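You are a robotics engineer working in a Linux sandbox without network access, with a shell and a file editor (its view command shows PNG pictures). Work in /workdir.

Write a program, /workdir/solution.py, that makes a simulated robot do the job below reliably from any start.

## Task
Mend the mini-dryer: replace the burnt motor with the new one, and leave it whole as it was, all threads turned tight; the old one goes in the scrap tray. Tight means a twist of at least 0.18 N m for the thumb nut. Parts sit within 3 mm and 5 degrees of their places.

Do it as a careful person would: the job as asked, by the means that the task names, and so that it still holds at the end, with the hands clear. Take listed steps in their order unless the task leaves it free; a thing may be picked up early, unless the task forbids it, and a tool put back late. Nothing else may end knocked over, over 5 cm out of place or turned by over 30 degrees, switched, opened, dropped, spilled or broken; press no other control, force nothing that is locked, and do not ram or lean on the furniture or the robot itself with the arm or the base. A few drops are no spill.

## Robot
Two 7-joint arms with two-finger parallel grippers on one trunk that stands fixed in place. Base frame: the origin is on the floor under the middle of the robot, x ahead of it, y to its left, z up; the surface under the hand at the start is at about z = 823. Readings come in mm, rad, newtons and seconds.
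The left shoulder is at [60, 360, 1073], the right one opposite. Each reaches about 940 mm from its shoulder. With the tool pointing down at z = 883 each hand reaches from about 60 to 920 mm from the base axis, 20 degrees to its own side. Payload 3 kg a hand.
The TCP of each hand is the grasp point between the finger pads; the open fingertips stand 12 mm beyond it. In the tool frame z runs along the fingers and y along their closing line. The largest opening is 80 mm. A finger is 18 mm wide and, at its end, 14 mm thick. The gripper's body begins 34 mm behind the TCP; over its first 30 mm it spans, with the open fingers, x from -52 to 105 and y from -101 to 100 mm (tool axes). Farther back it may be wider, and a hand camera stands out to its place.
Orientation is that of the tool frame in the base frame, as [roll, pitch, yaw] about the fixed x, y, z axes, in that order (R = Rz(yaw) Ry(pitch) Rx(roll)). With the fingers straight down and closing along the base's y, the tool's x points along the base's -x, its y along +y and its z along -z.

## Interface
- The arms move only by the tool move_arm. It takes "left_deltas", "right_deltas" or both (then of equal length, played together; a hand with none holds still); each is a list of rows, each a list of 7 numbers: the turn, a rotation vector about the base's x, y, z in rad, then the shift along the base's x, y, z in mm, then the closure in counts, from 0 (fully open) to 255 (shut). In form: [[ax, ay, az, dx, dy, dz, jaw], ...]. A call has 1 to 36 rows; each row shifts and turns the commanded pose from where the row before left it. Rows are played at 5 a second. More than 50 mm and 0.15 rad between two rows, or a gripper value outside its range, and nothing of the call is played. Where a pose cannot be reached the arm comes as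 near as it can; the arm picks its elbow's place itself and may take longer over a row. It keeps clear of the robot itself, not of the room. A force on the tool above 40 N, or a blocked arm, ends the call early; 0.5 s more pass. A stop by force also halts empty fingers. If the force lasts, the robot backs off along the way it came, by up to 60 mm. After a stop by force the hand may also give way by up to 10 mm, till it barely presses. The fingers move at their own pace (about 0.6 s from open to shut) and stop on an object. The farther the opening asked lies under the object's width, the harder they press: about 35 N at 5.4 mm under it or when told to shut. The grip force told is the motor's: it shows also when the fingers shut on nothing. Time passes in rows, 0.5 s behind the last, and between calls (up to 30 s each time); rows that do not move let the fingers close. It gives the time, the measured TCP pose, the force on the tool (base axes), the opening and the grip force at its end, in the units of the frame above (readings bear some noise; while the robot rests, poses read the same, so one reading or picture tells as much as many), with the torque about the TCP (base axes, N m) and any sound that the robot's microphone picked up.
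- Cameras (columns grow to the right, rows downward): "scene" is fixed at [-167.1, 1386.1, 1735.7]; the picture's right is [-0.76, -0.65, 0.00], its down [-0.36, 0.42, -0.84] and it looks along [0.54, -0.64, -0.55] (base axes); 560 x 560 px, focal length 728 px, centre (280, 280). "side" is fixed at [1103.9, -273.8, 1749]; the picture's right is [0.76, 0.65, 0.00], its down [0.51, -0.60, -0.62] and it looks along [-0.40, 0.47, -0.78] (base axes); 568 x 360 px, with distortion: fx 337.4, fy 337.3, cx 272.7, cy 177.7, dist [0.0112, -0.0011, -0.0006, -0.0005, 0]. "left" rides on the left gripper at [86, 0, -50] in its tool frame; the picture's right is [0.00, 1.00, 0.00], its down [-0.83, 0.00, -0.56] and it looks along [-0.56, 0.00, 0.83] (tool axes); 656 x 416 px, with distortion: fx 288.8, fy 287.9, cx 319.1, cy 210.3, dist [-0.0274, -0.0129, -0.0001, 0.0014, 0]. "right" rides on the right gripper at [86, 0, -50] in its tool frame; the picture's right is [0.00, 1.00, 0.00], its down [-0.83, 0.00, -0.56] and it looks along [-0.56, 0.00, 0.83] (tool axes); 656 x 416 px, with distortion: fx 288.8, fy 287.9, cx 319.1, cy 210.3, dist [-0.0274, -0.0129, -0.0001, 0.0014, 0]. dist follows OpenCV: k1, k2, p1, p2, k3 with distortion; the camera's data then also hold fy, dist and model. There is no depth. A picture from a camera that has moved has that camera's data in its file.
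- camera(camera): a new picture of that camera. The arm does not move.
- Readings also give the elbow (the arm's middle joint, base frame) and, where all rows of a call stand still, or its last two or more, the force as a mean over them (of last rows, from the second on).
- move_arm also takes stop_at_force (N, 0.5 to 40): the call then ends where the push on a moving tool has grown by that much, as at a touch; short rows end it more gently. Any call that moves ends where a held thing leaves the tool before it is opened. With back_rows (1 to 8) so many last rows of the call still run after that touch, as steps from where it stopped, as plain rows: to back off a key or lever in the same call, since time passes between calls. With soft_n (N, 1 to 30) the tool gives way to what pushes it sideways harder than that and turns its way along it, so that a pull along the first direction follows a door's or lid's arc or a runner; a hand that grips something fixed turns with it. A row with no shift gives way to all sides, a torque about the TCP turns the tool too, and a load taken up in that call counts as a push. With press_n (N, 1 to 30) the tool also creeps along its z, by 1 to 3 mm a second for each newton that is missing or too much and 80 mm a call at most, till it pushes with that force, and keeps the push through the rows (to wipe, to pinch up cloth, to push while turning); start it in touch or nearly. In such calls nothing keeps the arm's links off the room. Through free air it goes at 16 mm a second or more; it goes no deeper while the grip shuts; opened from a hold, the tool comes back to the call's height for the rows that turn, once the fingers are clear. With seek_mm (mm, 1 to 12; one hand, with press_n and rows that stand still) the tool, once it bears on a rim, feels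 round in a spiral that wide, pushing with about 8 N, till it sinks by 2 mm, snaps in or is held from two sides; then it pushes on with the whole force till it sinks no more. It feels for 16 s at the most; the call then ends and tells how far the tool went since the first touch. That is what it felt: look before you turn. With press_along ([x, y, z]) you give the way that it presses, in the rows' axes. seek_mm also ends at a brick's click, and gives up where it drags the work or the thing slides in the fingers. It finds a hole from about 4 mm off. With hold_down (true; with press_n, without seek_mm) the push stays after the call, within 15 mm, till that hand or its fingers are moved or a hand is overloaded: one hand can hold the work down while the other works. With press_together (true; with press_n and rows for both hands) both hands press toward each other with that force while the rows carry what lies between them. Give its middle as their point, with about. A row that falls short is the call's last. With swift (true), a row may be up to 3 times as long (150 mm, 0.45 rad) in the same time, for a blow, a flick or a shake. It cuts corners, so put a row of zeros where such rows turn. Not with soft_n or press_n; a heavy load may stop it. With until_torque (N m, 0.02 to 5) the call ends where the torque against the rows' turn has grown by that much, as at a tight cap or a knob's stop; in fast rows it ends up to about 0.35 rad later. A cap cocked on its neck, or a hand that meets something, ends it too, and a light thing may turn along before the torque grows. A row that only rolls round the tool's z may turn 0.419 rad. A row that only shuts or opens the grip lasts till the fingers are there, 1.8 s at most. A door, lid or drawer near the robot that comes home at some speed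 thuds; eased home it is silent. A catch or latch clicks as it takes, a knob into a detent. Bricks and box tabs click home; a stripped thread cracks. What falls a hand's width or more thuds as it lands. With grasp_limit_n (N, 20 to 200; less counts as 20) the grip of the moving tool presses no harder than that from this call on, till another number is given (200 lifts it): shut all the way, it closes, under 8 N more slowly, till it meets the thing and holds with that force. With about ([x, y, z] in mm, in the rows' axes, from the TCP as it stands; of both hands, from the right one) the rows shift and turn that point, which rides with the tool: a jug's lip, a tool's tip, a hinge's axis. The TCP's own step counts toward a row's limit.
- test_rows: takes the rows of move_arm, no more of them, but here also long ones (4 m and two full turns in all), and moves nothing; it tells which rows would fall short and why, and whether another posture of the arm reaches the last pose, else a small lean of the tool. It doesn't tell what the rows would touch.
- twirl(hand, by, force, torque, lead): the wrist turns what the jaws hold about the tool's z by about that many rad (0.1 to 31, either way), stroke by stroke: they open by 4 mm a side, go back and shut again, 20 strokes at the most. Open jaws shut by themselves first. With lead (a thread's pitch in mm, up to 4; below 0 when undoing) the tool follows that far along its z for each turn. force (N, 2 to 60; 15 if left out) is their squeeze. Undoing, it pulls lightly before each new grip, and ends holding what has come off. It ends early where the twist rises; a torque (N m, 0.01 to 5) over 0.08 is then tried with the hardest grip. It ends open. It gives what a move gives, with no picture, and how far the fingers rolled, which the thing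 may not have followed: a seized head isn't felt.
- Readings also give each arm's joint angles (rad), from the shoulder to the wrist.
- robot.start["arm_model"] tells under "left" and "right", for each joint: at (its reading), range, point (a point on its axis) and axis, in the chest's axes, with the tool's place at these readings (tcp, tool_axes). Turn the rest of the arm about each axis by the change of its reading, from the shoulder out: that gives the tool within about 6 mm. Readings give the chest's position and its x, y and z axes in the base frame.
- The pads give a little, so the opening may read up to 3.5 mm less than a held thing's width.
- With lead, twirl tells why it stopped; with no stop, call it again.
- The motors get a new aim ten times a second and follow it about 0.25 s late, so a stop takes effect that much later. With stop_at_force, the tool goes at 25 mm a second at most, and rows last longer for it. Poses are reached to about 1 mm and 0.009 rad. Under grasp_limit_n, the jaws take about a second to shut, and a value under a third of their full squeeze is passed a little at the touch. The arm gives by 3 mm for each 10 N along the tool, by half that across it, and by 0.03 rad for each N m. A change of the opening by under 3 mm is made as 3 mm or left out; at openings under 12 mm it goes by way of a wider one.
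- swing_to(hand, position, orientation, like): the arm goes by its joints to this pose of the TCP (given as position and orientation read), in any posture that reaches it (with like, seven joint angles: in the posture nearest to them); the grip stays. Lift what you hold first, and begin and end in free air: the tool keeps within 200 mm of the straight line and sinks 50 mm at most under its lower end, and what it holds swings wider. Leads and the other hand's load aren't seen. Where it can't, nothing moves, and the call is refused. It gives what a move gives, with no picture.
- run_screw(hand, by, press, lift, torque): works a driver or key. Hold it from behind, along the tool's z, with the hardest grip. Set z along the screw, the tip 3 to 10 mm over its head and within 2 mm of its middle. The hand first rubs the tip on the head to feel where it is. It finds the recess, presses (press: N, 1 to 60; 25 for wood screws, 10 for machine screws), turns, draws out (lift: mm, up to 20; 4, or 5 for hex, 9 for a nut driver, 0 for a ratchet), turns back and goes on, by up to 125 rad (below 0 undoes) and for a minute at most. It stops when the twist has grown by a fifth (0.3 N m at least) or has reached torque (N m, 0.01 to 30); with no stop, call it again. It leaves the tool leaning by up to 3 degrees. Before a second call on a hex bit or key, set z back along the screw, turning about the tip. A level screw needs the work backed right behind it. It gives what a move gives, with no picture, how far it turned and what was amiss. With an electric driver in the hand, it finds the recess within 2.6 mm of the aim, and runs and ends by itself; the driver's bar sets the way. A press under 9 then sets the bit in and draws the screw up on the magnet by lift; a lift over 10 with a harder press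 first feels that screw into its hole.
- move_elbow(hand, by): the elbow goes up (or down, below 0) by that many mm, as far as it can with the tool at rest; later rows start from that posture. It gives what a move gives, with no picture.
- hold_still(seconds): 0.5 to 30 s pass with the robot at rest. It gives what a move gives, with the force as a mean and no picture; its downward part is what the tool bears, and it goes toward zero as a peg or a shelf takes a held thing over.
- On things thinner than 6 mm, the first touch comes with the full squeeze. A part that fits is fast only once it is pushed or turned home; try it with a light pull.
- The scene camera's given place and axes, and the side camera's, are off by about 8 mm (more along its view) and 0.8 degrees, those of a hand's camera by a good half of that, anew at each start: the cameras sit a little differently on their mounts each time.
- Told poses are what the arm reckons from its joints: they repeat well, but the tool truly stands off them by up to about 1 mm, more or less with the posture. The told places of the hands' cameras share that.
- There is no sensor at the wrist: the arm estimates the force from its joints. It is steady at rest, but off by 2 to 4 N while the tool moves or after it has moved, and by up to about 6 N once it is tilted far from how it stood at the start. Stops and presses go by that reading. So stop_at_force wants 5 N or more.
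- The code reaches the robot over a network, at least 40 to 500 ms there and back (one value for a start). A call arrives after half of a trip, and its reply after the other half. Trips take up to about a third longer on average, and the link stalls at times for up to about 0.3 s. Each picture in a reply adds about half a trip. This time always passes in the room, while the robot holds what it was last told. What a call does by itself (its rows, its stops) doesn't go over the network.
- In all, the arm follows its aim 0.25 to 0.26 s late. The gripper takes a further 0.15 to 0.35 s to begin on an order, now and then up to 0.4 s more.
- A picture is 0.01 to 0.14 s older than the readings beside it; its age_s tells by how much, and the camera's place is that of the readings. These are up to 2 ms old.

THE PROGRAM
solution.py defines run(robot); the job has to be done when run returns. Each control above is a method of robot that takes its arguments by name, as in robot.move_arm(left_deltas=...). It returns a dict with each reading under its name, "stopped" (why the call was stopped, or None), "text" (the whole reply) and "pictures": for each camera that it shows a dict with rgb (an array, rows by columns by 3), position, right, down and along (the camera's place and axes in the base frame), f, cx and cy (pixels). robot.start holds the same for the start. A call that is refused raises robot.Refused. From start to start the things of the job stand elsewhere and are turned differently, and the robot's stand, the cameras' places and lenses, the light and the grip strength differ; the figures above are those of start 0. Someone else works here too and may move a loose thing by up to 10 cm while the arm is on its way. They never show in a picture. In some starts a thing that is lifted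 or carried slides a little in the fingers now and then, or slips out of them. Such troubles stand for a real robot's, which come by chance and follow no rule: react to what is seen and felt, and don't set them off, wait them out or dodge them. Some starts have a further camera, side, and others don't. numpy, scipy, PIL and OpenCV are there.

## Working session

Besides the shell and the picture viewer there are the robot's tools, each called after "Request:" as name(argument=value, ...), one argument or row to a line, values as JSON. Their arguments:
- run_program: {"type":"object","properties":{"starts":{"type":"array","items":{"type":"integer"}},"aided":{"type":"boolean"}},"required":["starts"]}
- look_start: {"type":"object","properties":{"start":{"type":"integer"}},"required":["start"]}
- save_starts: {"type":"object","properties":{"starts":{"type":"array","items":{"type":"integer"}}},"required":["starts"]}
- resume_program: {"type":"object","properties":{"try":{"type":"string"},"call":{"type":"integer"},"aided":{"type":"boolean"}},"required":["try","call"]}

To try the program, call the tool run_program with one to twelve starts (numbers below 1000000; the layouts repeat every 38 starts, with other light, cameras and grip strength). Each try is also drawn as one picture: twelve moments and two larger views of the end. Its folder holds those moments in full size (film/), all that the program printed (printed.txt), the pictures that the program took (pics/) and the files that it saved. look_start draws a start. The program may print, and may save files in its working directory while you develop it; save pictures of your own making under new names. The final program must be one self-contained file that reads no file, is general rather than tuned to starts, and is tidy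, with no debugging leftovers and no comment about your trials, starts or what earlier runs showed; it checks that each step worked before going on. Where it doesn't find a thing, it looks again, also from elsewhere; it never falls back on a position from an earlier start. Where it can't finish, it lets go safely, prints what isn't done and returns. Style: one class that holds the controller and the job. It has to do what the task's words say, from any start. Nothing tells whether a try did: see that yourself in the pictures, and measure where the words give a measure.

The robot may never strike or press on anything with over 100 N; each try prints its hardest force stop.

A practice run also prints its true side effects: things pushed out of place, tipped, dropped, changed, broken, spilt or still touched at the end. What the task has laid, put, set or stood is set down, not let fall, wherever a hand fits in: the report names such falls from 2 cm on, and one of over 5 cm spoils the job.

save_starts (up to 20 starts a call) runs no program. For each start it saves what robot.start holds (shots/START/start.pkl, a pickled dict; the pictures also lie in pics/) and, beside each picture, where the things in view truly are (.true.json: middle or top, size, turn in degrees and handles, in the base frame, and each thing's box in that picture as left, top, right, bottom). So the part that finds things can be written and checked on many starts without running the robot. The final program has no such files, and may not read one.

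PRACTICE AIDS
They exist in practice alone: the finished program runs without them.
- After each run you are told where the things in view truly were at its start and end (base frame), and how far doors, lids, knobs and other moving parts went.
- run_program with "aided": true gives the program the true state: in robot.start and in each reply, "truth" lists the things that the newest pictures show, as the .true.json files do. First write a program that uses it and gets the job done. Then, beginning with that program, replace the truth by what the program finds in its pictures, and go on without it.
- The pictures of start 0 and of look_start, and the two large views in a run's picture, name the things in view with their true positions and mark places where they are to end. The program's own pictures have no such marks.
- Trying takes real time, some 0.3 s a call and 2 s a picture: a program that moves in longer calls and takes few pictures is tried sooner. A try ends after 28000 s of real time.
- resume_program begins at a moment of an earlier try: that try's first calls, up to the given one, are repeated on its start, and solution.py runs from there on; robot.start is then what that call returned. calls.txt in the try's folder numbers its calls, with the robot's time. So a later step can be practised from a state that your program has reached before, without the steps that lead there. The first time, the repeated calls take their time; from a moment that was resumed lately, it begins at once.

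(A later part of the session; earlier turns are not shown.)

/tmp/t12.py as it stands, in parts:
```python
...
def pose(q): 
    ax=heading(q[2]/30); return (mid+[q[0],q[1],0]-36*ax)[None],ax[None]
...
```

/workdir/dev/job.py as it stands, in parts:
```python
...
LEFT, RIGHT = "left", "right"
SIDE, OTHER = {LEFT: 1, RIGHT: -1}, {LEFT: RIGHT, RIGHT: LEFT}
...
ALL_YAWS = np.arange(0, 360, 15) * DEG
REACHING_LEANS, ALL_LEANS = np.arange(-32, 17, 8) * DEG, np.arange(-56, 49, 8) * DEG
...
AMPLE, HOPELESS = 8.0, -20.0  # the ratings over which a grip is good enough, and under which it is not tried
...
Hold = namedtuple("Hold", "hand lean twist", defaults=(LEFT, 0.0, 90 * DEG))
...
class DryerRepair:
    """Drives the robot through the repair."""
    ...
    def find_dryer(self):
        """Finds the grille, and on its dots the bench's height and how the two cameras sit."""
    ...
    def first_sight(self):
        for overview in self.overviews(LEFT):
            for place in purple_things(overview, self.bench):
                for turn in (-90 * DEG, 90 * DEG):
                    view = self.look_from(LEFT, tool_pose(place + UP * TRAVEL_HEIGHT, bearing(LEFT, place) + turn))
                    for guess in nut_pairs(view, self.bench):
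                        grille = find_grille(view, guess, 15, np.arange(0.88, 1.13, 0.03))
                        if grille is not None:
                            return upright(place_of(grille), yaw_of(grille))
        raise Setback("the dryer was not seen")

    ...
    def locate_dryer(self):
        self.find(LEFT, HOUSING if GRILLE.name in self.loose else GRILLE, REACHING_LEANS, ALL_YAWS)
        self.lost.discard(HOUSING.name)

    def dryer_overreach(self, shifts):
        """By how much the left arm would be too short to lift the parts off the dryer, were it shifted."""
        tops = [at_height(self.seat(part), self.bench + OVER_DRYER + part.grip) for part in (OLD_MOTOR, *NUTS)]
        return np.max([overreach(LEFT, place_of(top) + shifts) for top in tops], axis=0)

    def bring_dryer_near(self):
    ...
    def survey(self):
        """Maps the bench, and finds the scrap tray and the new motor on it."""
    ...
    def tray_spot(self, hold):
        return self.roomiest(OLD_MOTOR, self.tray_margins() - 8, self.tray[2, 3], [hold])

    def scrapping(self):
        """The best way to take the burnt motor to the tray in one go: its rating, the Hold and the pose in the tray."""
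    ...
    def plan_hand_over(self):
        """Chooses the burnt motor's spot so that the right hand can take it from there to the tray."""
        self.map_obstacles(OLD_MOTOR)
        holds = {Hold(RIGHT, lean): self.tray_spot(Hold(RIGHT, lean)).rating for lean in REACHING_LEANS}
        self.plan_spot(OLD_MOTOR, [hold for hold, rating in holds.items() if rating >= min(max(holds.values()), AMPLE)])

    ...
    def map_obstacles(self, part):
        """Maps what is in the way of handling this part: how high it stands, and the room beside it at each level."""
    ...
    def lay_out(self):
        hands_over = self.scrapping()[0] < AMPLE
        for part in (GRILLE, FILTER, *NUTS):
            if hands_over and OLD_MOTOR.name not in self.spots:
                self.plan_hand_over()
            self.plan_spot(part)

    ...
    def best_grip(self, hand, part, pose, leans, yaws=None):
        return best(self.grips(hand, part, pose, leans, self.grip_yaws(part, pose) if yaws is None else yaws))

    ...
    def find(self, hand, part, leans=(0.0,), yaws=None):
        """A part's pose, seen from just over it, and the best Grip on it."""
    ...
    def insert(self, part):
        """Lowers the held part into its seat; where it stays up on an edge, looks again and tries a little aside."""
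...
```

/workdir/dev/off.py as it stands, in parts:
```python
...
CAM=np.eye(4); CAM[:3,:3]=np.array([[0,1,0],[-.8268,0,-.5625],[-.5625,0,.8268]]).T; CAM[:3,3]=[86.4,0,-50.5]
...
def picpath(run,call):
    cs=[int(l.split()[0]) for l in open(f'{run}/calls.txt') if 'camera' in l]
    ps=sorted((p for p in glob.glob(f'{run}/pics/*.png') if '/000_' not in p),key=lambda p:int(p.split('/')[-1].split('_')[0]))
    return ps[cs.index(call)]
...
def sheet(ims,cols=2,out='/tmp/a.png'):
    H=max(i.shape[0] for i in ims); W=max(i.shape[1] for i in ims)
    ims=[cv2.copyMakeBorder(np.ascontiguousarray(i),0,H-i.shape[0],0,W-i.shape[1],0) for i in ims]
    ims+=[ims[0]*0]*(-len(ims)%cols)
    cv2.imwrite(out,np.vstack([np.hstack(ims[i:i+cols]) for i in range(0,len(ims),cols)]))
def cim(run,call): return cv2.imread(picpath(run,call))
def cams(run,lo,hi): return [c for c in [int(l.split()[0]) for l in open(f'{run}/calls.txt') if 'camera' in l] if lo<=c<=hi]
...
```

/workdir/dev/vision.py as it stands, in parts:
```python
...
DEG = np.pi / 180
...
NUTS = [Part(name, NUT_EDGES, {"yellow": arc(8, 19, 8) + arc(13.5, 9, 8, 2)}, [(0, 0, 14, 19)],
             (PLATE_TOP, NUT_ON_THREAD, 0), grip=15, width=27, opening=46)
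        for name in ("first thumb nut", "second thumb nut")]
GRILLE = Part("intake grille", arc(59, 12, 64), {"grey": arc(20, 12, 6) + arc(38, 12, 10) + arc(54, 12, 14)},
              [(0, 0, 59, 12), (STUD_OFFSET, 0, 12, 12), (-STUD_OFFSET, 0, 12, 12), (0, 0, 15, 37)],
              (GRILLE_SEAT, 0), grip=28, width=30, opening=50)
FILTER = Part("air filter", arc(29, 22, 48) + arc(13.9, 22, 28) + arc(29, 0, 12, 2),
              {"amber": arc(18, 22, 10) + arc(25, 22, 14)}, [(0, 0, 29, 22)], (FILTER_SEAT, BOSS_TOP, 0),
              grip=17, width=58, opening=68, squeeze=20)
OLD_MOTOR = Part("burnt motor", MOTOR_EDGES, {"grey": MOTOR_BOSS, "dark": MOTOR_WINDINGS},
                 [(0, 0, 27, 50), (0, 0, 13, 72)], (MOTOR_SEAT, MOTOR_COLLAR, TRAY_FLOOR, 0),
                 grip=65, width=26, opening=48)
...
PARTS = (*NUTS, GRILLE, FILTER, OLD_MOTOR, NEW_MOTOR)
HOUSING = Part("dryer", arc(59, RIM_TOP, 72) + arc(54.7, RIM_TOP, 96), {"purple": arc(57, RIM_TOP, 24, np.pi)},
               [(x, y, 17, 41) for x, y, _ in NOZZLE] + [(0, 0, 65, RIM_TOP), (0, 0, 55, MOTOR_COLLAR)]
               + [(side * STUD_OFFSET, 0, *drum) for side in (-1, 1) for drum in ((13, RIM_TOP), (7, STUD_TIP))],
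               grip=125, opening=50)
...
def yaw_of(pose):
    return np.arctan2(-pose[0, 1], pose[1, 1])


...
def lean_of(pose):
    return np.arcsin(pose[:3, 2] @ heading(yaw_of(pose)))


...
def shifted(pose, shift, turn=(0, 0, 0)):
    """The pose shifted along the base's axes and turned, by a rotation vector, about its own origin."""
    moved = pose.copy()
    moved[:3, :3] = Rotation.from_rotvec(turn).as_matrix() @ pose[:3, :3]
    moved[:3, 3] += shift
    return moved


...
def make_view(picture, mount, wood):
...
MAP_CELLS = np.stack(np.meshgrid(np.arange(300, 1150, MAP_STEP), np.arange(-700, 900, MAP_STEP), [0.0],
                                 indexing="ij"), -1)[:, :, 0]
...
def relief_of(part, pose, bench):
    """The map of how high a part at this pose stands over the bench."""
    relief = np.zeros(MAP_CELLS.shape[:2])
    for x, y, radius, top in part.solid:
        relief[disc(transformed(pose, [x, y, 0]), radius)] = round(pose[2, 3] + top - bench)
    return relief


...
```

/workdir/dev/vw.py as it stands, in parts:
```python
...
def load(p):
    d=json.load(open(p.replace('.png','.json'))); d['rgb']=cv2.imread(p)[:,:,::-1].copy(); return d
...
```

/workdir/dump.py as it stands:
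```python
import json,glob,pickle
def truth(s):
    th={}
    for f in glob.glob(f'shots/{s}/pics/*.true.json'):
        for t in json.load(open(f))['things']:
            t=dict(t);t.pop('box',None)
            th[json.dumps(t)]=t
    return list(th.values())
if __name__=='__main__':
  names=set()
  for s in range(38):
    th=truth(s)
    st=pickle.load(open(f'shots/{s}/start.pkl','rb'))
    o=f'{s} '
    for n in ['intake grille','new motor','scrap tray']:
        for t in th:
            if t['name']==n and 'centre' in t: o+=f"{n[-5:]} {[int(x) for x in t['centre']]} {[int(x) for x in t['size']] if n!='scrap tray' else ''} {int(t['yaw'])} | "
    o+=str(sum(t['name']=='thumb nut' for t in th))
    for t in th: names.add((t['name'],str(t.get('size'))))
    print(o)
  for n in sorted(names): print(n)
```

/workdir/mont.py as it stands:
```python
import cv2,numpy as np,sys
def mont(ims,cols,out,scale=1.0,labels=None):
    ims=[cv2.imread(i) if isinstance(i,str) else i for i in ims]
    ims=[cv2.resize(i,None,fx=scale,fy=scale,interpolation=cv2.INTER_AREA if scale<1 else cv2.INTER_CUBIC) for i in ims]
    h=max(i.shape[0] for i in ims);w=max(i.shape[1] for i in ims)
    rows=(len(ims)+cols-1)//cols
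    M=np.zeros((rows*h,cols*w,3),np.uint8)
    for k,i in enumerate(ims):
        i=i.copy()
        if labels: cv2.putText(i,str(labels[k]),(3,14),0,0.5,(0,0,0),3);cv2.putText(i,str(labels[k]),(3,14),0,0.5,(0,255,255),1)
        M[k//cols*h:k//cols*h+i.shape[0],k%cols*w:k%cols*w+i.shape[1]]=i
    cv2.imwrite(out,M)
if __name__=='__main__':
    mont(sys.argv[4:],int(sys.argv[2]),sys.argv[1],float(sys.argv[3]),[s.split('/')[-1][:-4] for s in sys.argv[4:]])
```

View /tmp/ends.png

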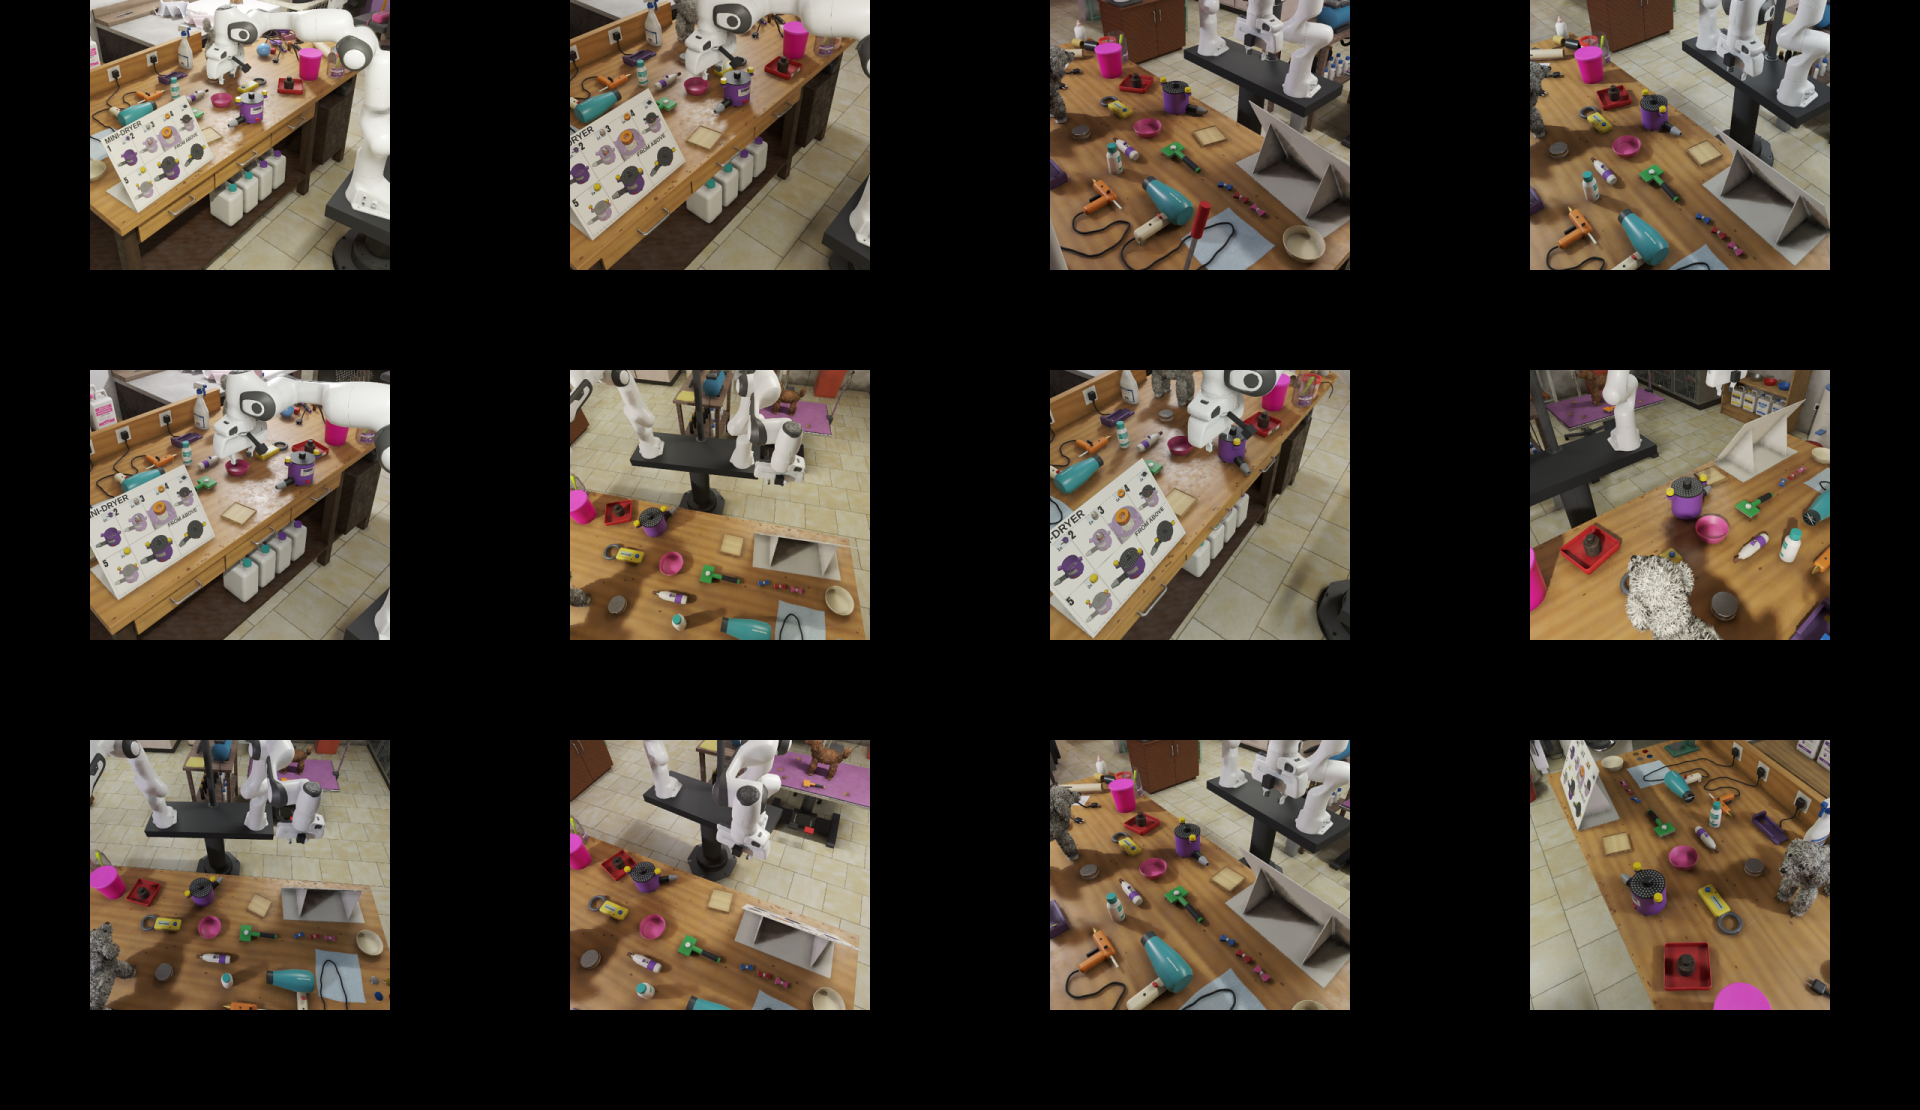

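```bash
cd /workdir && cat > /tmp/m.py <<'E'
import sys; sys.path.insert(0,'dev')
from off import *
r='runs/023_start160'
for c in cams(r,270,400):
    p=picpath(r,c); pic=load(p); raw=make_view(pic,np.zeros(6),np.zeros(3)).pose@inv(CAM)
    print(c,p.split('/')[-1],raw[:3,3],'yaw',round(yaw_of(raw)/DEG),'lean',round(lean_of(raw)/DEG))
sheet([cim(r,c) for c in (284,334,294,344)]+[cv2.imread(r+'/film/07_897s.png')],2)
E
python /tmp/m.py
```

```text
273 316_left.png [701.08 547.81 964.58] yaw -90 lean -32
284 328_left.png [ 820.89 -103.49  917.47] yaw 150 lean -32
294 339_left.png [700.9  546.96 887.97] yaw -90 lean -32
301 346_right.png [ 711.76 -215.88 1159.23] yaw 12 lean -15
308 353_left.png [700.66 546.78 965.76] yaw -90 lean 0
323 369_left.png [699.95 548.02 965.42] yaw -90 lean -32
334 381_left.png [ 820.85 -103.69  913.32] yaw 150 lean -32
344 391_left.png [699.95 548.55 892.04] yaw -105 lean -31
351 399_right.png [ 711.69 -214.69 1159.19] yaw 13 lean -15
358 406_left.png [699.41 549.71 964.52] yaw 0 lean 0
375 424_right.png [740.55 -43.99 964.23] yaw -75 lean -24
389 439_right.png [ 711.74 -215.44 1159.77] yaw 12 lean -15
395 445_left.png [ 758.16  382.27 1105.17] yaw 91 lean -15
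398 448_left.png [ 709.78  448.65 1105.  ] yaw -19 lean -15
```

View /tmp/a.png

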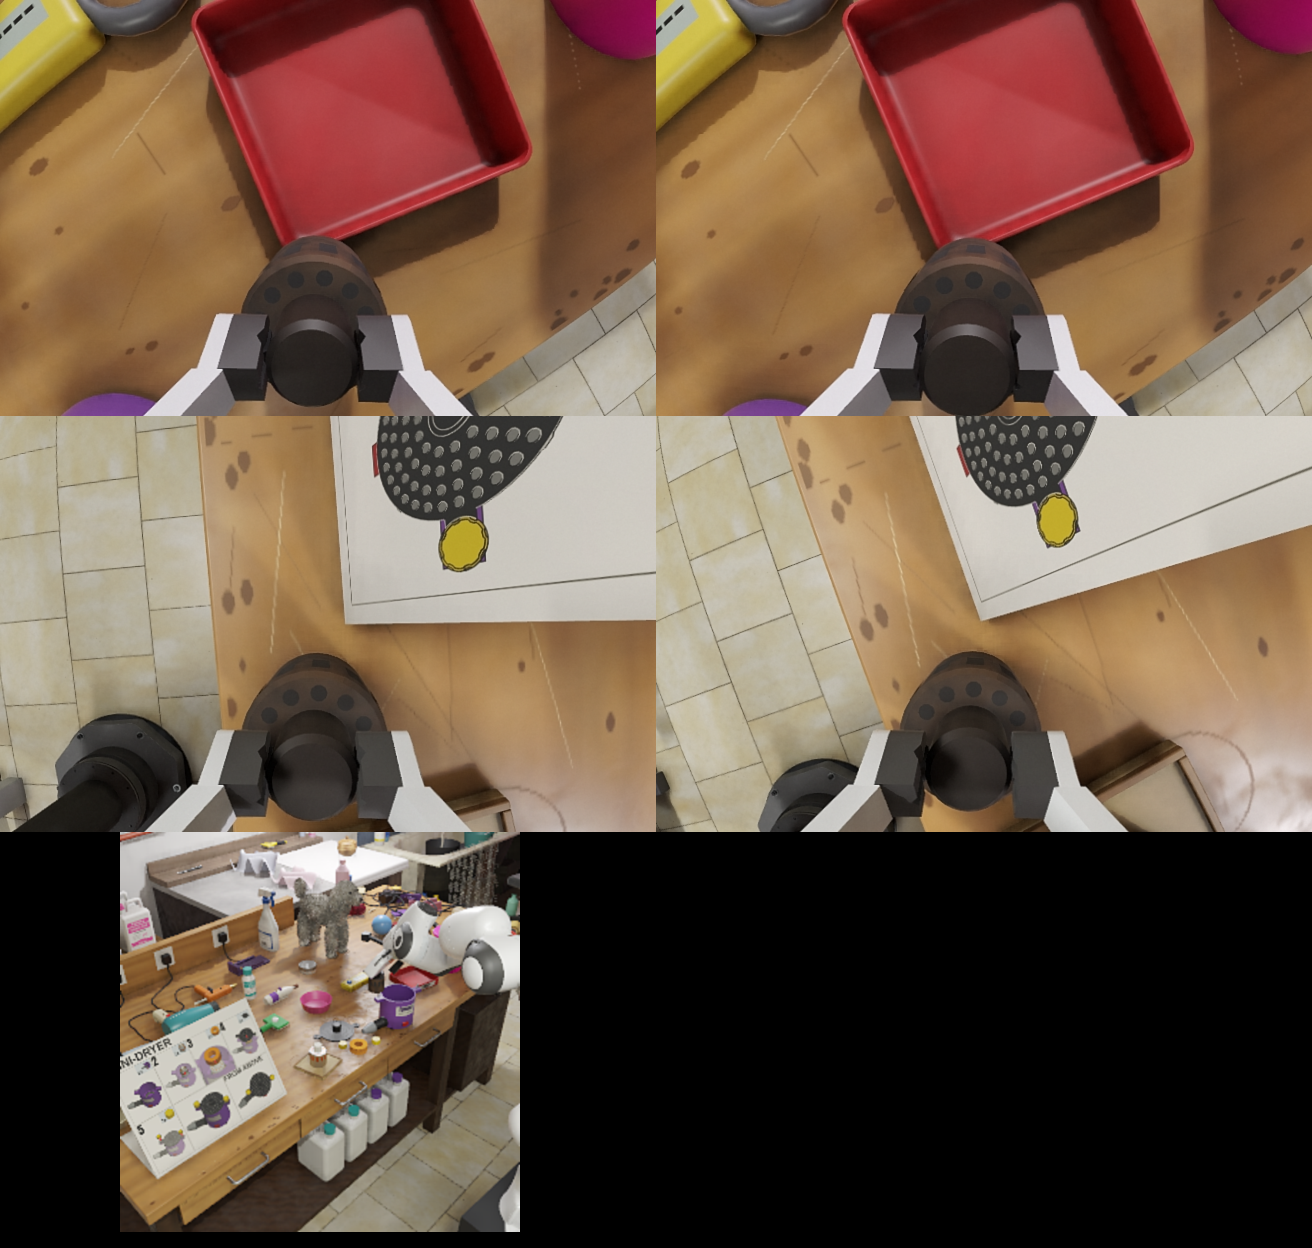

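```bash
cd /workdir && cat dev/t6.py; cat dev/hook.py; cat dev/ed.py; cat > /tmp/m.py <<'E'
import sys; sys.path.insert(0,'dev')
from off import *
for s,lo,hi in ((160,0,272),(164,215,330),(151,100,420)):
  r=f'runs/023_start{s}'; print(s)
  for c in cams(r,lo,hi):
    p=picpath(r,c); pic=load(p); 
    P=np.eye(4); P[:3,3]=pic['position']; P[:3,:3]=np.transpose([pic['right'],pic['down'],pic['along']]); raw=P@inv(CAM)
    if raw[2,3]<1090 and c>100: print(' ',c,p.split('/')[-1][-9:-4],raw[:3,3].round(),'yaw',round(yaw_of(raw)/DEG),'lean',round(lean_of(raw)/DEG))
E
python /tmp/m.py
```

```text
exec(open('/workdir/dev/off.py').read())
exec(open('/workdir/dev/job.py').read())
import re
def mk(s,r=None):
    r=r or f'runs/014_start{s}'; L=open(r+'/log.txt').read()
    n=int(re.search(r'(\d+) \d+s == (bring_dryer_near|survey)',L).group(1)); J=jobstate(r,n)
    job=DryerRepair.__new__(DryerRepair); job.__dict__.update(bench=J['bench'],loose={},spots={},held={},lost=set(),home=None)
    g=tr(s%38,'intake grille'); job.housing=upright([*J['housing'][:2,3],J['bench']],(g['yaw']+180)*DEG)
    job.home=job.housing
    cs=[c for c in [int(l.split()[0]) for l in open(f'{r}/calls.txt') if 'camera' in l] if c>n][:12]
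    V=[cview(r,c,J)[0] for c in cs]; job.overviews=lambda h: V[:6] if h==RIGHT else V[6:]
    job.survey(); return job
def draw(job):
    job.map_obstacles(HOUSING._replace(name='x')); im=cv2.applyColorMap(np.clip(job.relief*1.5,0,255).astype(np.uint8),cv2.COLORMAP_JET); im[(job.relief==0)&(job.depth>0)]=255
    for y in(360,-360): im[np.abs(norm(MAP_CELLS[...,:2]-[60,y],axis=-1)-790)<2.5]=0
    for p in PARTS:
        if p.name in job.spots: im[relief_of(p,job.spots[p.name],job.bench)>0]=(200,0,200) if p is not OLD_MOTOR else 0
    return cv2.resize(im[60:175,65:345],None,fx=1.6,fy=1.6,interpolation=cv2.INTER_NEAREST)
if __name__=='__main__':
  ims=[]
  for s in(2,8,10,12,13,15,22,23,30,31,35,0):
    job=mk(s); t=time.time()
    def mv(p): job.housing=p
    job.move_dryer=mv; job.survey=lambda:None; job.bring_dryer_near(); sc=job.scrapping(); job.lay_out()
    o=[]
    for p in PARTS:
        job.map_obstacles(p); o.append(f"{job.best_grip(LEFT,p,job.where(p),[0.]).rating:.0f}/"+(f"{job.best_grip(LEFT,p,job.spots[p.name],[0.]).rating:.0f}" if p.name in job.spots else '-'))
    print(s,place_of(job.housing)-place_of(job.home),round(sc[0]),sc[1].hand,o,round(time.time()-t)); ims.append(draw(job))
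  sheet(ims,3)


# ---- dev hook
import time as _time, traceback as _tb, pickle as _pk
def _f(v):
    if isinstance(v,Part): return v.name
    if isinstance(v,View): return 'v'
    if isinstance(v,Grip): return f"Grip({v.rating:.0f},{v.hand},{v.yaw/DEG:.0f},{v.lean/DEG:.0f})"
    if isinstance(v,np.ndarray):
        if v.shape==(4,4): return f"<{v[0,3]:.1f} {v[1,3]:.1f} {v[2,3]:.1f} y{yaw_of(v)/DEG:.1f} t{min(tilt_of(v),np.pi-tilt_of(v))/DEG:.1f}>"
        return str(np.round(v,2).tolist()) if v.size<7 else '..'
    if isinstance(v,(list,tuple)): return '('+','.join(_f(x) for x in v)+')' if len(v)<5 else f'[{len(v)}]'
    if isinstance(v,(float,np.floating)): return f'{v:.2f}'
    return str(v)
class _Rec:
    def __init__(s,r): s.r=r; s.n=0; s.start=r.start; s.Refused=r.Refused; s.truth=r.start.get('truth'); s.t=0; s.log=open('log.txt','w'); s.seen={}
    def w(s,m): s.log.write(f'{s.n} {s.t:.0f}s {m}\n'); s.log.flush()
    def __getattr__(s,k):
        def f(**a):
            r=getattr(s.r,k)(**a); s.n+=1; s.t=r.get('clock',s.t)
            if k=='twirl' and 'tw' not in s.seen: s.seen['tw']=1; s.w(str([x for x in r if not x.startswith(('left_','right_'))]))
            if k!='camera':
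                h=a.get('hand') or ('right' if 'right_deltas' in a else 'left')
                ex=' | '.join(l for l in r['text'].split('\n') if not l.startswith(('left_','right_','clock','chest')) and 'joints allow' not in l and 'swung' not in l and 'mean' not in l)
                ex=ex.replace("the force on the tool changed by as much as was asked; the commanded pose now lies on the row's line, as far along as the tool got",'F')
                if k!='hold_still' and (ex or (len(a)>1 and k!='swing_to')): s.w(f"  . {k} {h[0]} p{r[h+'_position']} F{r[h+'_wrist_force']} M{r[h+'_moment']} gap {r[h+'_finger_gap']} {r[h+'_finger_force']} q{[round(q,1) for q in r[h+'_joint angles']]} {ex[:260]}")
            elif r.get('truth'):
                o=[]
                for t in r['truth']:
                    if 'centre' in t and any(k in t['name'] for k in('nut','housing','grille','motor','filter','tray')):
                        e=(t['name'][-6:],[int(v) for v in t['centre']],int(t['yaw']),t.get('tilt'))
                        if str(e) not in s.seen: s.seen[str(e)]=1; o.append(e)
                if o: s.w(f'  T {o}')
            return r
        return f
def run(robot):
    rec=_Rec(robot); t0=_time.time()
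    def wrap(name,fn,skip,pre=False):
        def g(*a,**k):
            if pre:
                rec.w(f"== {name}({','.join(_f(x) for x in a[skip:])}) real {_time.time()-t0:.0f}")
                _pk.dump({k:v for k,v in job.__dict__.items() if k not in('robot','state','room','relief')},open(f'job{rec.n}.pkl','wb'))
            try: r=fn(*a,**k)
            except Setback as e:
                if not getattr(e,'told',0): e.told=1; rec.w(f'!! {name}: {e}')
                raise
            if not pre and not(name=='find_tray' and r is None): rec.w(f"{name}({','.join(_f(x) for x in a[skip:])}) -> {_f(r)}")
            return r
        return g
    for n in 'find_dryer survey lay_out take_off fetch search scrap_motor put_on put_dryer_back check_dryer move_dryer tighten'.split(): setattr(DryerRepair,n,wrap(n,getattr(DryerRepair,n),1,True))
    for n in 'calibrate find note scrapping setting_grip find_seat set_down twirl stroke held_pose'.split(): setattr(DryerRepair,n,wrap(n,getattr(DryerRepair,n),1))
    for n in 'find_round find_tumbled find_grille find_studs find_held find_tray'.split(): globals()[n]=wrap(n,globals()[n],1)
    job=DryerRepair(rec)
    try: job.run()
    except Exception: print(_tb.format_exc()[-900:])
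    print(f'calls {rec.n} robot {rec.t:.0f}s real {_time.time()-t0:.0f}s')
def edit(path,*pairs):
    s=open(path).read()
    for p in pairs:
        if len(p)==2:
            assert s.count(p[0])==1,(s.count(p[0]),p[0]); s=s.replace(*p)
        else:
            a=s.index(p[0]); b=s.index(p[1],a+1); s=s[:a]+p[2]+s[b:]
    open(path,'w').write(s)
160
  130 _left [ 764.   49. 1033.] yaw 150 lean 0
  145 _left [ 765.   76. 1033.] yaw 165 lean 0
  189 _left [ 785.  144. 1032.] yaw 165 lean 0
  206 _left [ 743.    3. 1032.] yaw 150 lean 0
  223 _left [ 764.   75. 1033.] yaw 163 lean 0
  237 _left [ 764.   73. 1001.] yaw -152 lean 0
  257 _left [ 764.   73. 1000.] yaw -152 lean 0
164
  222 _left [ 758.  219. 1038.] yaw -136 lean 0
  236 _left [ 757.  219. 1007.] yaw 179 lean 0
  256 _left [ 757.  218. 1004.] yaw 179 lean 0
  272 right [757.  13. 970.] yaw -150 lean 0
  300 right [811.  12. 970.] yaw -150 lean -16
  330 _left [824. 504. 977.] yaw -120 lean 0
151
  131 _left [ 800.  262. 1040.] yaw 165 lean 0
  148 _left [ 779.  115. 1040.] yaw 165 lean 0
  165 _left [ 790.  189. 1041.] yaw 171 lean 0
  180 _left [ 790.  190. 1010.] yaw -144 lean 0
  202 _left [ 789.  189. 1009.] yaw -144 lean 0
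  218 right [750. -28. 973.] yaw -150 lean 0
  248 _left [689. 497. 981.] yaw -150 lean 0
  256 _left [ 791.  189. 1035.] yaw -144 lean 0
  267 _left [836. 516. 925.] yaw -120 lean 0
  275 _left [790. 189. 988.] yaw -144 lean 0
  286 _left [852. 387. 936.] yaw 30 lean 0
  295 _left [ 754.  194. 1000.] yaw 170 lean 0
  313 _left [ 789.  189. 1041.] yaw 165 lean 0
  319 _left [741.  36. 922.] yaw 60 lean 0
  327 _left [810. 297. 986.] yaw 75 lean 0
  339 _left [ 790.  189. 1041.] yaw 165 lean 0
  345 _left [717. 333. 922.] yaw -45 lean 0
  355 _left [ 790.  190. 1041.] yaw 165 lean 0
  371 _left [667. 261. 924.] yaw -30 lean 0
  379 _left [800.  93. 987.] yaw -45 lean 0
  394 _left [799.  93. 986.] yaw -45 lean 0
  407 _left [ 790.  189. 1041.] yaw 165 lean 0
  412 _left [ 802.  261. 1040.] yaw -101 lean 0
```

```bash
cd /workdir && cat > dev/t7.py <<'E'
# offline replay of the planning of a FINAL-build run from its pictures
exec(open('/workdir/dev/off.py').read())
exec(open('/workdir/dev/job.py').read())
import os
def mk(r):
    f='/tmp/cache_'+r.split('/')[-1]+'.pkl'
    job=DryerRepair.__new__(DryerRepair)
    if os.path.exists(f): job.__dict__.update(pickle.load(open(f,'rb'))); return job
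    class R: start={'pictures':{h:load(f'{r}/pics/000_{h}.png') for h in SIDE}}
    job=DryerRepair(R); cs=iter(cams(r,0,9999))
    def lf(h,p):
        q=picpath(r,next(cs)); assert h in q
        return make_view(load(q),job.mount[h],job.wood[h])
    job.look_from=lf
    def mv(p):
        job.find(LEFT,GRILLE,REACHING_LEANS,ALL_YAWS); job.housing=p; job.locate_dryer()
    job.move_dryer=mv
    job.find_dryer(); job.survey(); job.bring_dryer_near()
    pickle.dump({k:v for k,v in job.__dict__.items() if k not in('robot','state','look_from','move_dryer')},open(f,'wb'))
    return job
def draw(job,k=1.6):
    job.map_obstacles(HOUSING._replace(name='x')); im=cv2.applyColorMap(np.clip(job.relief*1.5,0,255).astype(np.uint8),cv2.COLORMAP_JET); im[(job.relief==0)&(job.depth>0)]=255
    for y in(360,-360): im[np.abs(norm(MAP_CELLS[...,:2]-[60,y],axis=-1)-790)<2.5]=0
    for p in PARTS:
        if p.name in job.spots: im[relief_of(p,job.spots[p.name],job.bench)>0]=(200,0,200) if p is not OLD_MOTOR else 0
    return cv2.resize(im[60:175,65:345],None,fx=k,fy=k,interpolation=cv2.INTER_NEAREST)
def one(r):
    job=mk(r); sc=job.scrapping(); job.lay_out(); o=f"{r[-3:]} direct {sc[0]:.0f}"
    for p in (*NUTS,GRILLE,FILTER): job.loose[p.name]=job.spots[p.name]
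    if job.scrapping()[0]<AMPLE:
        o+=f" tray {[round(job.tray_spot(Hold(RIGHT,l)).rating) for l in REACHING_LEANS]}"
        job.plan_hand_over(); s=job.spots[OLD_MOTOR.name]
        o+=f" spot {s[:2,3]} left {[round(job.best_grip(LEFT,OLD_MOTOR,s,[l*DEG]).rating,1) for l in(-.5,0,.5)]}"
        job.loose[OLD_MOTOR.name]=s; sc=job.scrapping(); o+=f" then {sc[0]:.1f} {sc[1].hand} {sc[1].lean/DEG:.0f}"
        w=[]
        for d in ((3,0),(-3,0),(0,3),(0,-3)):
            job.loose[OLD_MOTOR.name]=shifted(s,[*d,0]); w.append(round(job.scrapping()[0]))
        o+=str(w)
    return o,draw(job)
if __name__=='__main__':
    from multiprocessing import Pool
    with Pool(4) as P: res=P.map(one,sys.argv[1:])
    for o,_ in res: print(o)
    sheet([i for _,i in res],3)
E
nproc; time python dev/t7.py runs/023_start*
```

```text
2
150 direct -3 tray [19, 21, 23, 24, 26, 24, 23] spot [708. -12.] left [np.float64(25.9), np.float64(26.0), np.float64(25.9)] then 26.0 right 0[26, 26, 26, 26]
151 direct -159 tray [19, 21, 22, 24, 26, 24, 22] spot [748. -28.] left [np.float64(25.9), np.float64(26.0), np.float64(25.6)] then 25.9 right 0[26, 26, 26, 26]
153 direct -54 tray [19, 21, 23, 24, 26, 24, 23] spot [716. -12.] left [np.float64(25.4), np.float64(25.5), np.float64(25.4)] then 26.0 right 0[26, 26, 26, 26]
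156 direct -316 tray [19, 21, 22, 8, -44, 6, 21] spot [740.  -4.] left [np.float64(25.9), np.float64(26.0), np.float64(25.9)] then 22.1 right -16[22, 22, 22, 22]
160 direct -233 tray [19, 21, 22, 1, -52, 1, 21] spot [740. -44.] left [np.float64(3.6), np.float64(3.8), np.float64(3.6)] then 20.1 right -24[20, 18, 17, 22]
162 direct -82 tray [19, 21, 23, 24, 26, 24, 23] spot [ 692. -108.] left [np.float64(25.9), np.float64(26.0), np.float64(25.9)] then 26.0 right 0[26, 26, 26, 26]
164 direct -246 tray [19, 21, 23, 24, 26, 24, 22] spot [756.  12.] left [np.float64(25.9), np.float64(26.0), np.float64(25.9)] then 26.0 right 0[25, 26, 26, 26]
167 direct -8 tray [19, 21, 23, 24, 26, 24, 23] spot [700. -12.] left [np.float64(25.9), np.float64(26.0), np.float64(25.9)] then 26.0 right 0[26, 26, 26, 26]
174 direct -32 tray [19, 21, 22, 24, 26, 24, 23] spot [ 684. -108.] left [np.float64(25.9), np.float64(26.0), np.float64(25.9)] then 25.6 right 0[26, 26, 26, 26]
175 direct -71 tray [19, 21, 23, 24, 26, 24, 22] spot [700.  12.] left [np.float64(19.4), np.float64(19.5), np.float64(19.4)] then 22.8 right 8[23, 23, 23, 23]
182 direct -456 tray [19, 21, 23, 13, -10, 13, 21] spot [724. -60.] left [np.float64(25.9), np.float64(26.0), np.float64(25.9)] then 22.6 right -16[23, 23, 23, 23]
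183 direct -384 tray [19, 21, 23, 24, 26, 24, 22] spot [740. -44.] left [np.float64(25.4), np.float64(25.5), np.float64(24.9)] then 26.0 right 0[26, 26, 26, 26]
real	3m4.501s
user	5m56.031s
sys	0m6.504s
```

View /tmp/a.png

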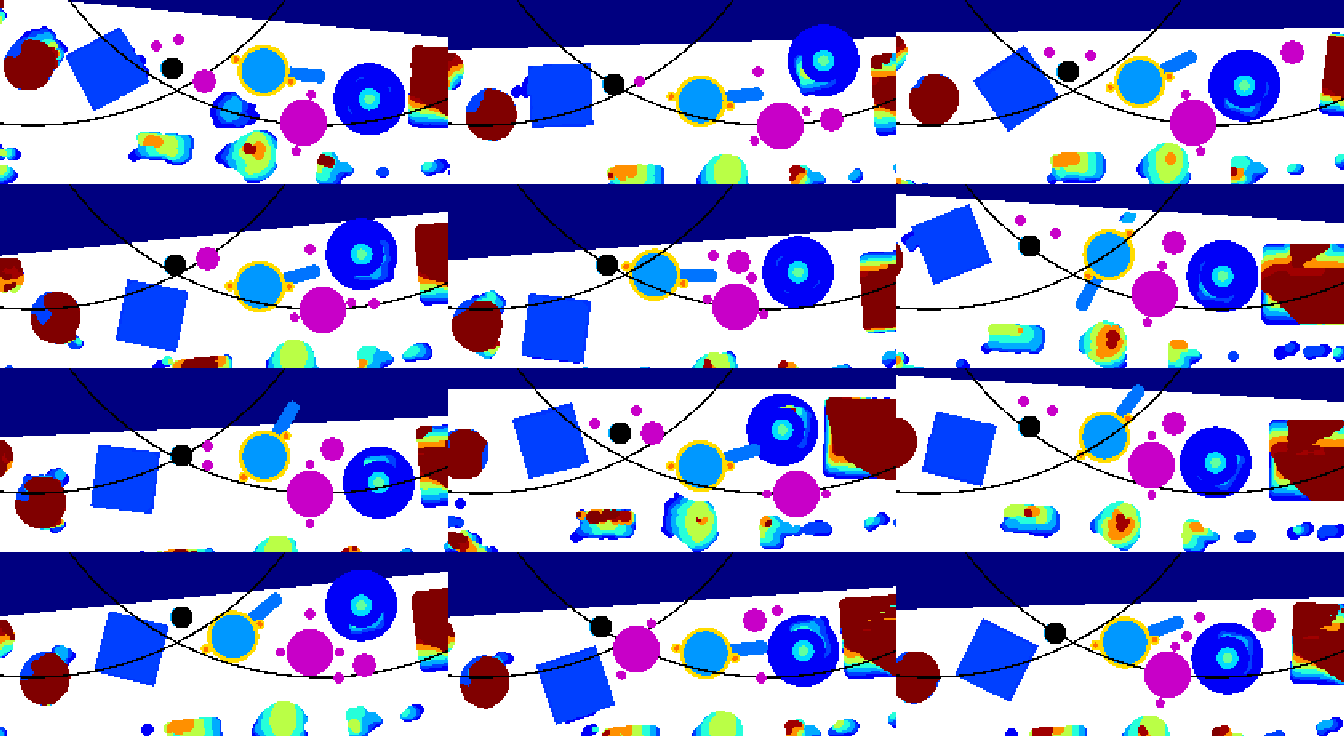

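```bash
cd /workdir && cat > /tmp/m.py <<'E'
__name__='x'
exec(open('/workdir/dev/t7.py').read())
for d in ((0,0),(0,-2),(0,-3),(-1,-3),(0,-5)):
    job=mk('runs/023_start160'); job.housing=shifted(job.housing,[*d,0]); job.plan_hand_over(); s=job.spots[OLD_MOTOR.name]
    print(d,job.housing[:2,3],s[:2,3],job.best_grip(LEFT,OLD_MOTOR,s,[0.]),job.dryer_overreach(0))
E
python /tmp/m.py
for r in runs/01[6-9]_start* runs/02[0-2]_start*; do s=${r##*start}; l=$(awk '/== scrap_motor/{f=1} f&&/setting_grip/{print $0; exit}' $r/log.txt 2>/dev/null | sed 's/.*setting_grip//'); [ -n "$l" ] && echo "$((s%38)) $r $l"; done | sort -n | cut -c1-130
```

```text
(0, 0) [764.54  73.74] [740. -44.] Grip(rating=np.float64(3.7532596589781613), hand='left', yaw=np.float64(0.7853981633974483), lean=0.0) -13.14853114032212
(0, -2) [764.54  71.74] [716. 180.] Grip(rating=np.float64(3.2886634373224384), hand='left', yaw=np.float64(5.235987755982989), lean=0.0) -12.232113879865778
(0, -3) [764.54  70.74] [716. 236.] Grip(rating=np.float64(25.074908992522182), hand='left', yaw=np.float64(4.4505895925855405), lean=0.0) -11.772389194068865
(-1, -3) [763.54  70.74] [716. 236.] Grip(rating=np.float64(25.074908992522182), hand='left', yaw=np.float64(4.4505895925855405), lean=0.0) -12.645285305016841
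(0, -5) [764.54  68.74] [716. 236.] Grip(rating=np.float64(25.074908992522182), hand='left', yaw=np.float64(4.4505895925855405), lean=0.0) -10.84991658795525
0 runs/017_start38 (left,<660.0 -20.0 823.7 y-0.0 t0.0>) -> Grip(21,left,30,-0)
1 runs/019_start77 (left,<716.0 -12.0 811.4 y-0.0 t0.0>) -> Grip(25,left,210,0)
2 runs/016_start40 (right,<700.0 -260.0 826.2 y-0.0 t0.0>) -> Grip(26,right,150,0)
3 runs/019_start79 (left,<676.0 -132.0 820.9 y-0.0 t0.0>) -> Grip(26,left,195,0)
4 runs/022_start118 (left,<748.0 -4.0 830.5 y-0.0 t0.0>) -> Grip(26,left,210,-0)
5 runs/019_start81 (left,<708.0 -28.0 820.9 y-0.0 t0.0>) -> Grip(26,left,150,-0)
6 runs/019_start82 (right,<676.0 -252.0 826.1 y-0.0 t0.0>) -> Grip(26,right,180,-0)
7 runs/019_start83 (right,<700.0 -148.0 824.5 y-0.0 t0.0>) -> Grip(26,right,150,-0)
8 runs/016_start46 (left,<740.0 -36.0 817.8 y-0.0 t0.0>) -> Grip(16,left,255,0)
9 runs/019_start85 (left,<684.0 -84.0 813.4 y-0.0 t0.0>) -> Grip(26,left,195,0)
11 runs/019_start87 (left,<668.0 -108.0 817.9 y-0.0 t0.0>) -> Grip(26,left,180,-0)
12 runs/017_start50 (left,<748.0 -4.0 825.0 y-0.0 t0.0>) -> Grip(26,left,165,0)
13 runs/017_start51 (left,<716.0 -60.0 817.3 y-0.0 t0.0>) -> Grip(26,left,180,-0)
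14 runs/019_start90 (right,<660.0 -204.0 819.6 y-0.0 t0.0>) -> Grip(26,right,195,-0)
15 runs/017_start53 (left,<700.0 -12.0 814.6 y-0.0 t0.0>) -> Grip(25,left,210,-0)
16 runs/019_start92 (right,<692.0 -212.0 820.7 y-0.0 t0.0>) -> Grip(25,right,120,-0)
17 runs/019_start93 (left,<700.0 -36.0 813.2 y-0.0 t0.0>) -> Grip(26,left,195,0)
18 runs/019_start94 (right,<700.0 -196.0 816.1 y-0.0 t0.0>) -> Grip(26,right,195,-0)
19 runs/019_start95 (left,<724.0 -68.0 818.9 y-0.0 t0.0>) -> Grip(26,left,195,-0)
20 runs/022_start134 (left,<628.0 -116.0 818.1 y-0.0 t0.0>) -> Grip(25,left,210,0)
21 runs/022_start135 (left,<628.0 -76.0 829.8 y-0.0 t0.0>) -> Grip(26,left,195,1)
22 runs/017_start60 (left,<684.0 -116.0 827.2 y-0.0 t0.0>) -> Grip(26,left,165,0)
23 runs/017_start61 (left,<700.0 12.0 826.5 y-0.0 t0.0>) -> Grip(19,left,30,-0)
24 runs/022_start138 (left,<676.0 -108.0 815.9 y-0.0 t0.0>) -> Grip(21,left,195,-0)
25 runs/022_start139 (left,<684.0 -116.0 821.9 y-0.0 t0.0>) -> Grip(25,left,210,-0)
26 runs/022_start140 (right,<748.0 -180.0 831.3 y-0.0 t0.0>) -> Grip(26,right,180,-0)
27 runs/022_start141 (right,<764.0 -188.0 829.2 y-0.0 t0.0>) -> Grip(26,right,195,-0)
28 runs/022_start142 (left,<652.0 -156.0 819.2 y-0.0 t0.0>) -> Grip(26,left,165,-0)
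29 runs/022_start143 (right,<668.0 -124.0 816.1 y-0.0 t0.0>) -> Grip(26,right,180,-0)
30 runs/016_start68 (left,<700.0 228.0 818.5 y-0.0 t0.0>) -> Grip(9,left,180,0)
31 runs/016_start69 (left,<724.0 -28.0 826.3 y-0.0 t0.0>) -> Grip(17,left,210,0)
32 runs/022_start146 (left,<700.0 -108.0 815.4 y-0.0 t0.0>) -> Grip(23,left,195,-0)
33 runs/022_start147 (left,<676.0 -52.0 815.6 y-0.0 t0.0>) -> Grip(26,left,150,0)
34 runs/022_start148 (left,<692.0 28.0 820.5 y-0.0 t0.0>) -> Grip(26,left,180,-0)
35 runs/017_start73 (left,<620.0 -60.0 811.3 y-0.0 t0.0>) -> Grip(24,left,0,-0)
```

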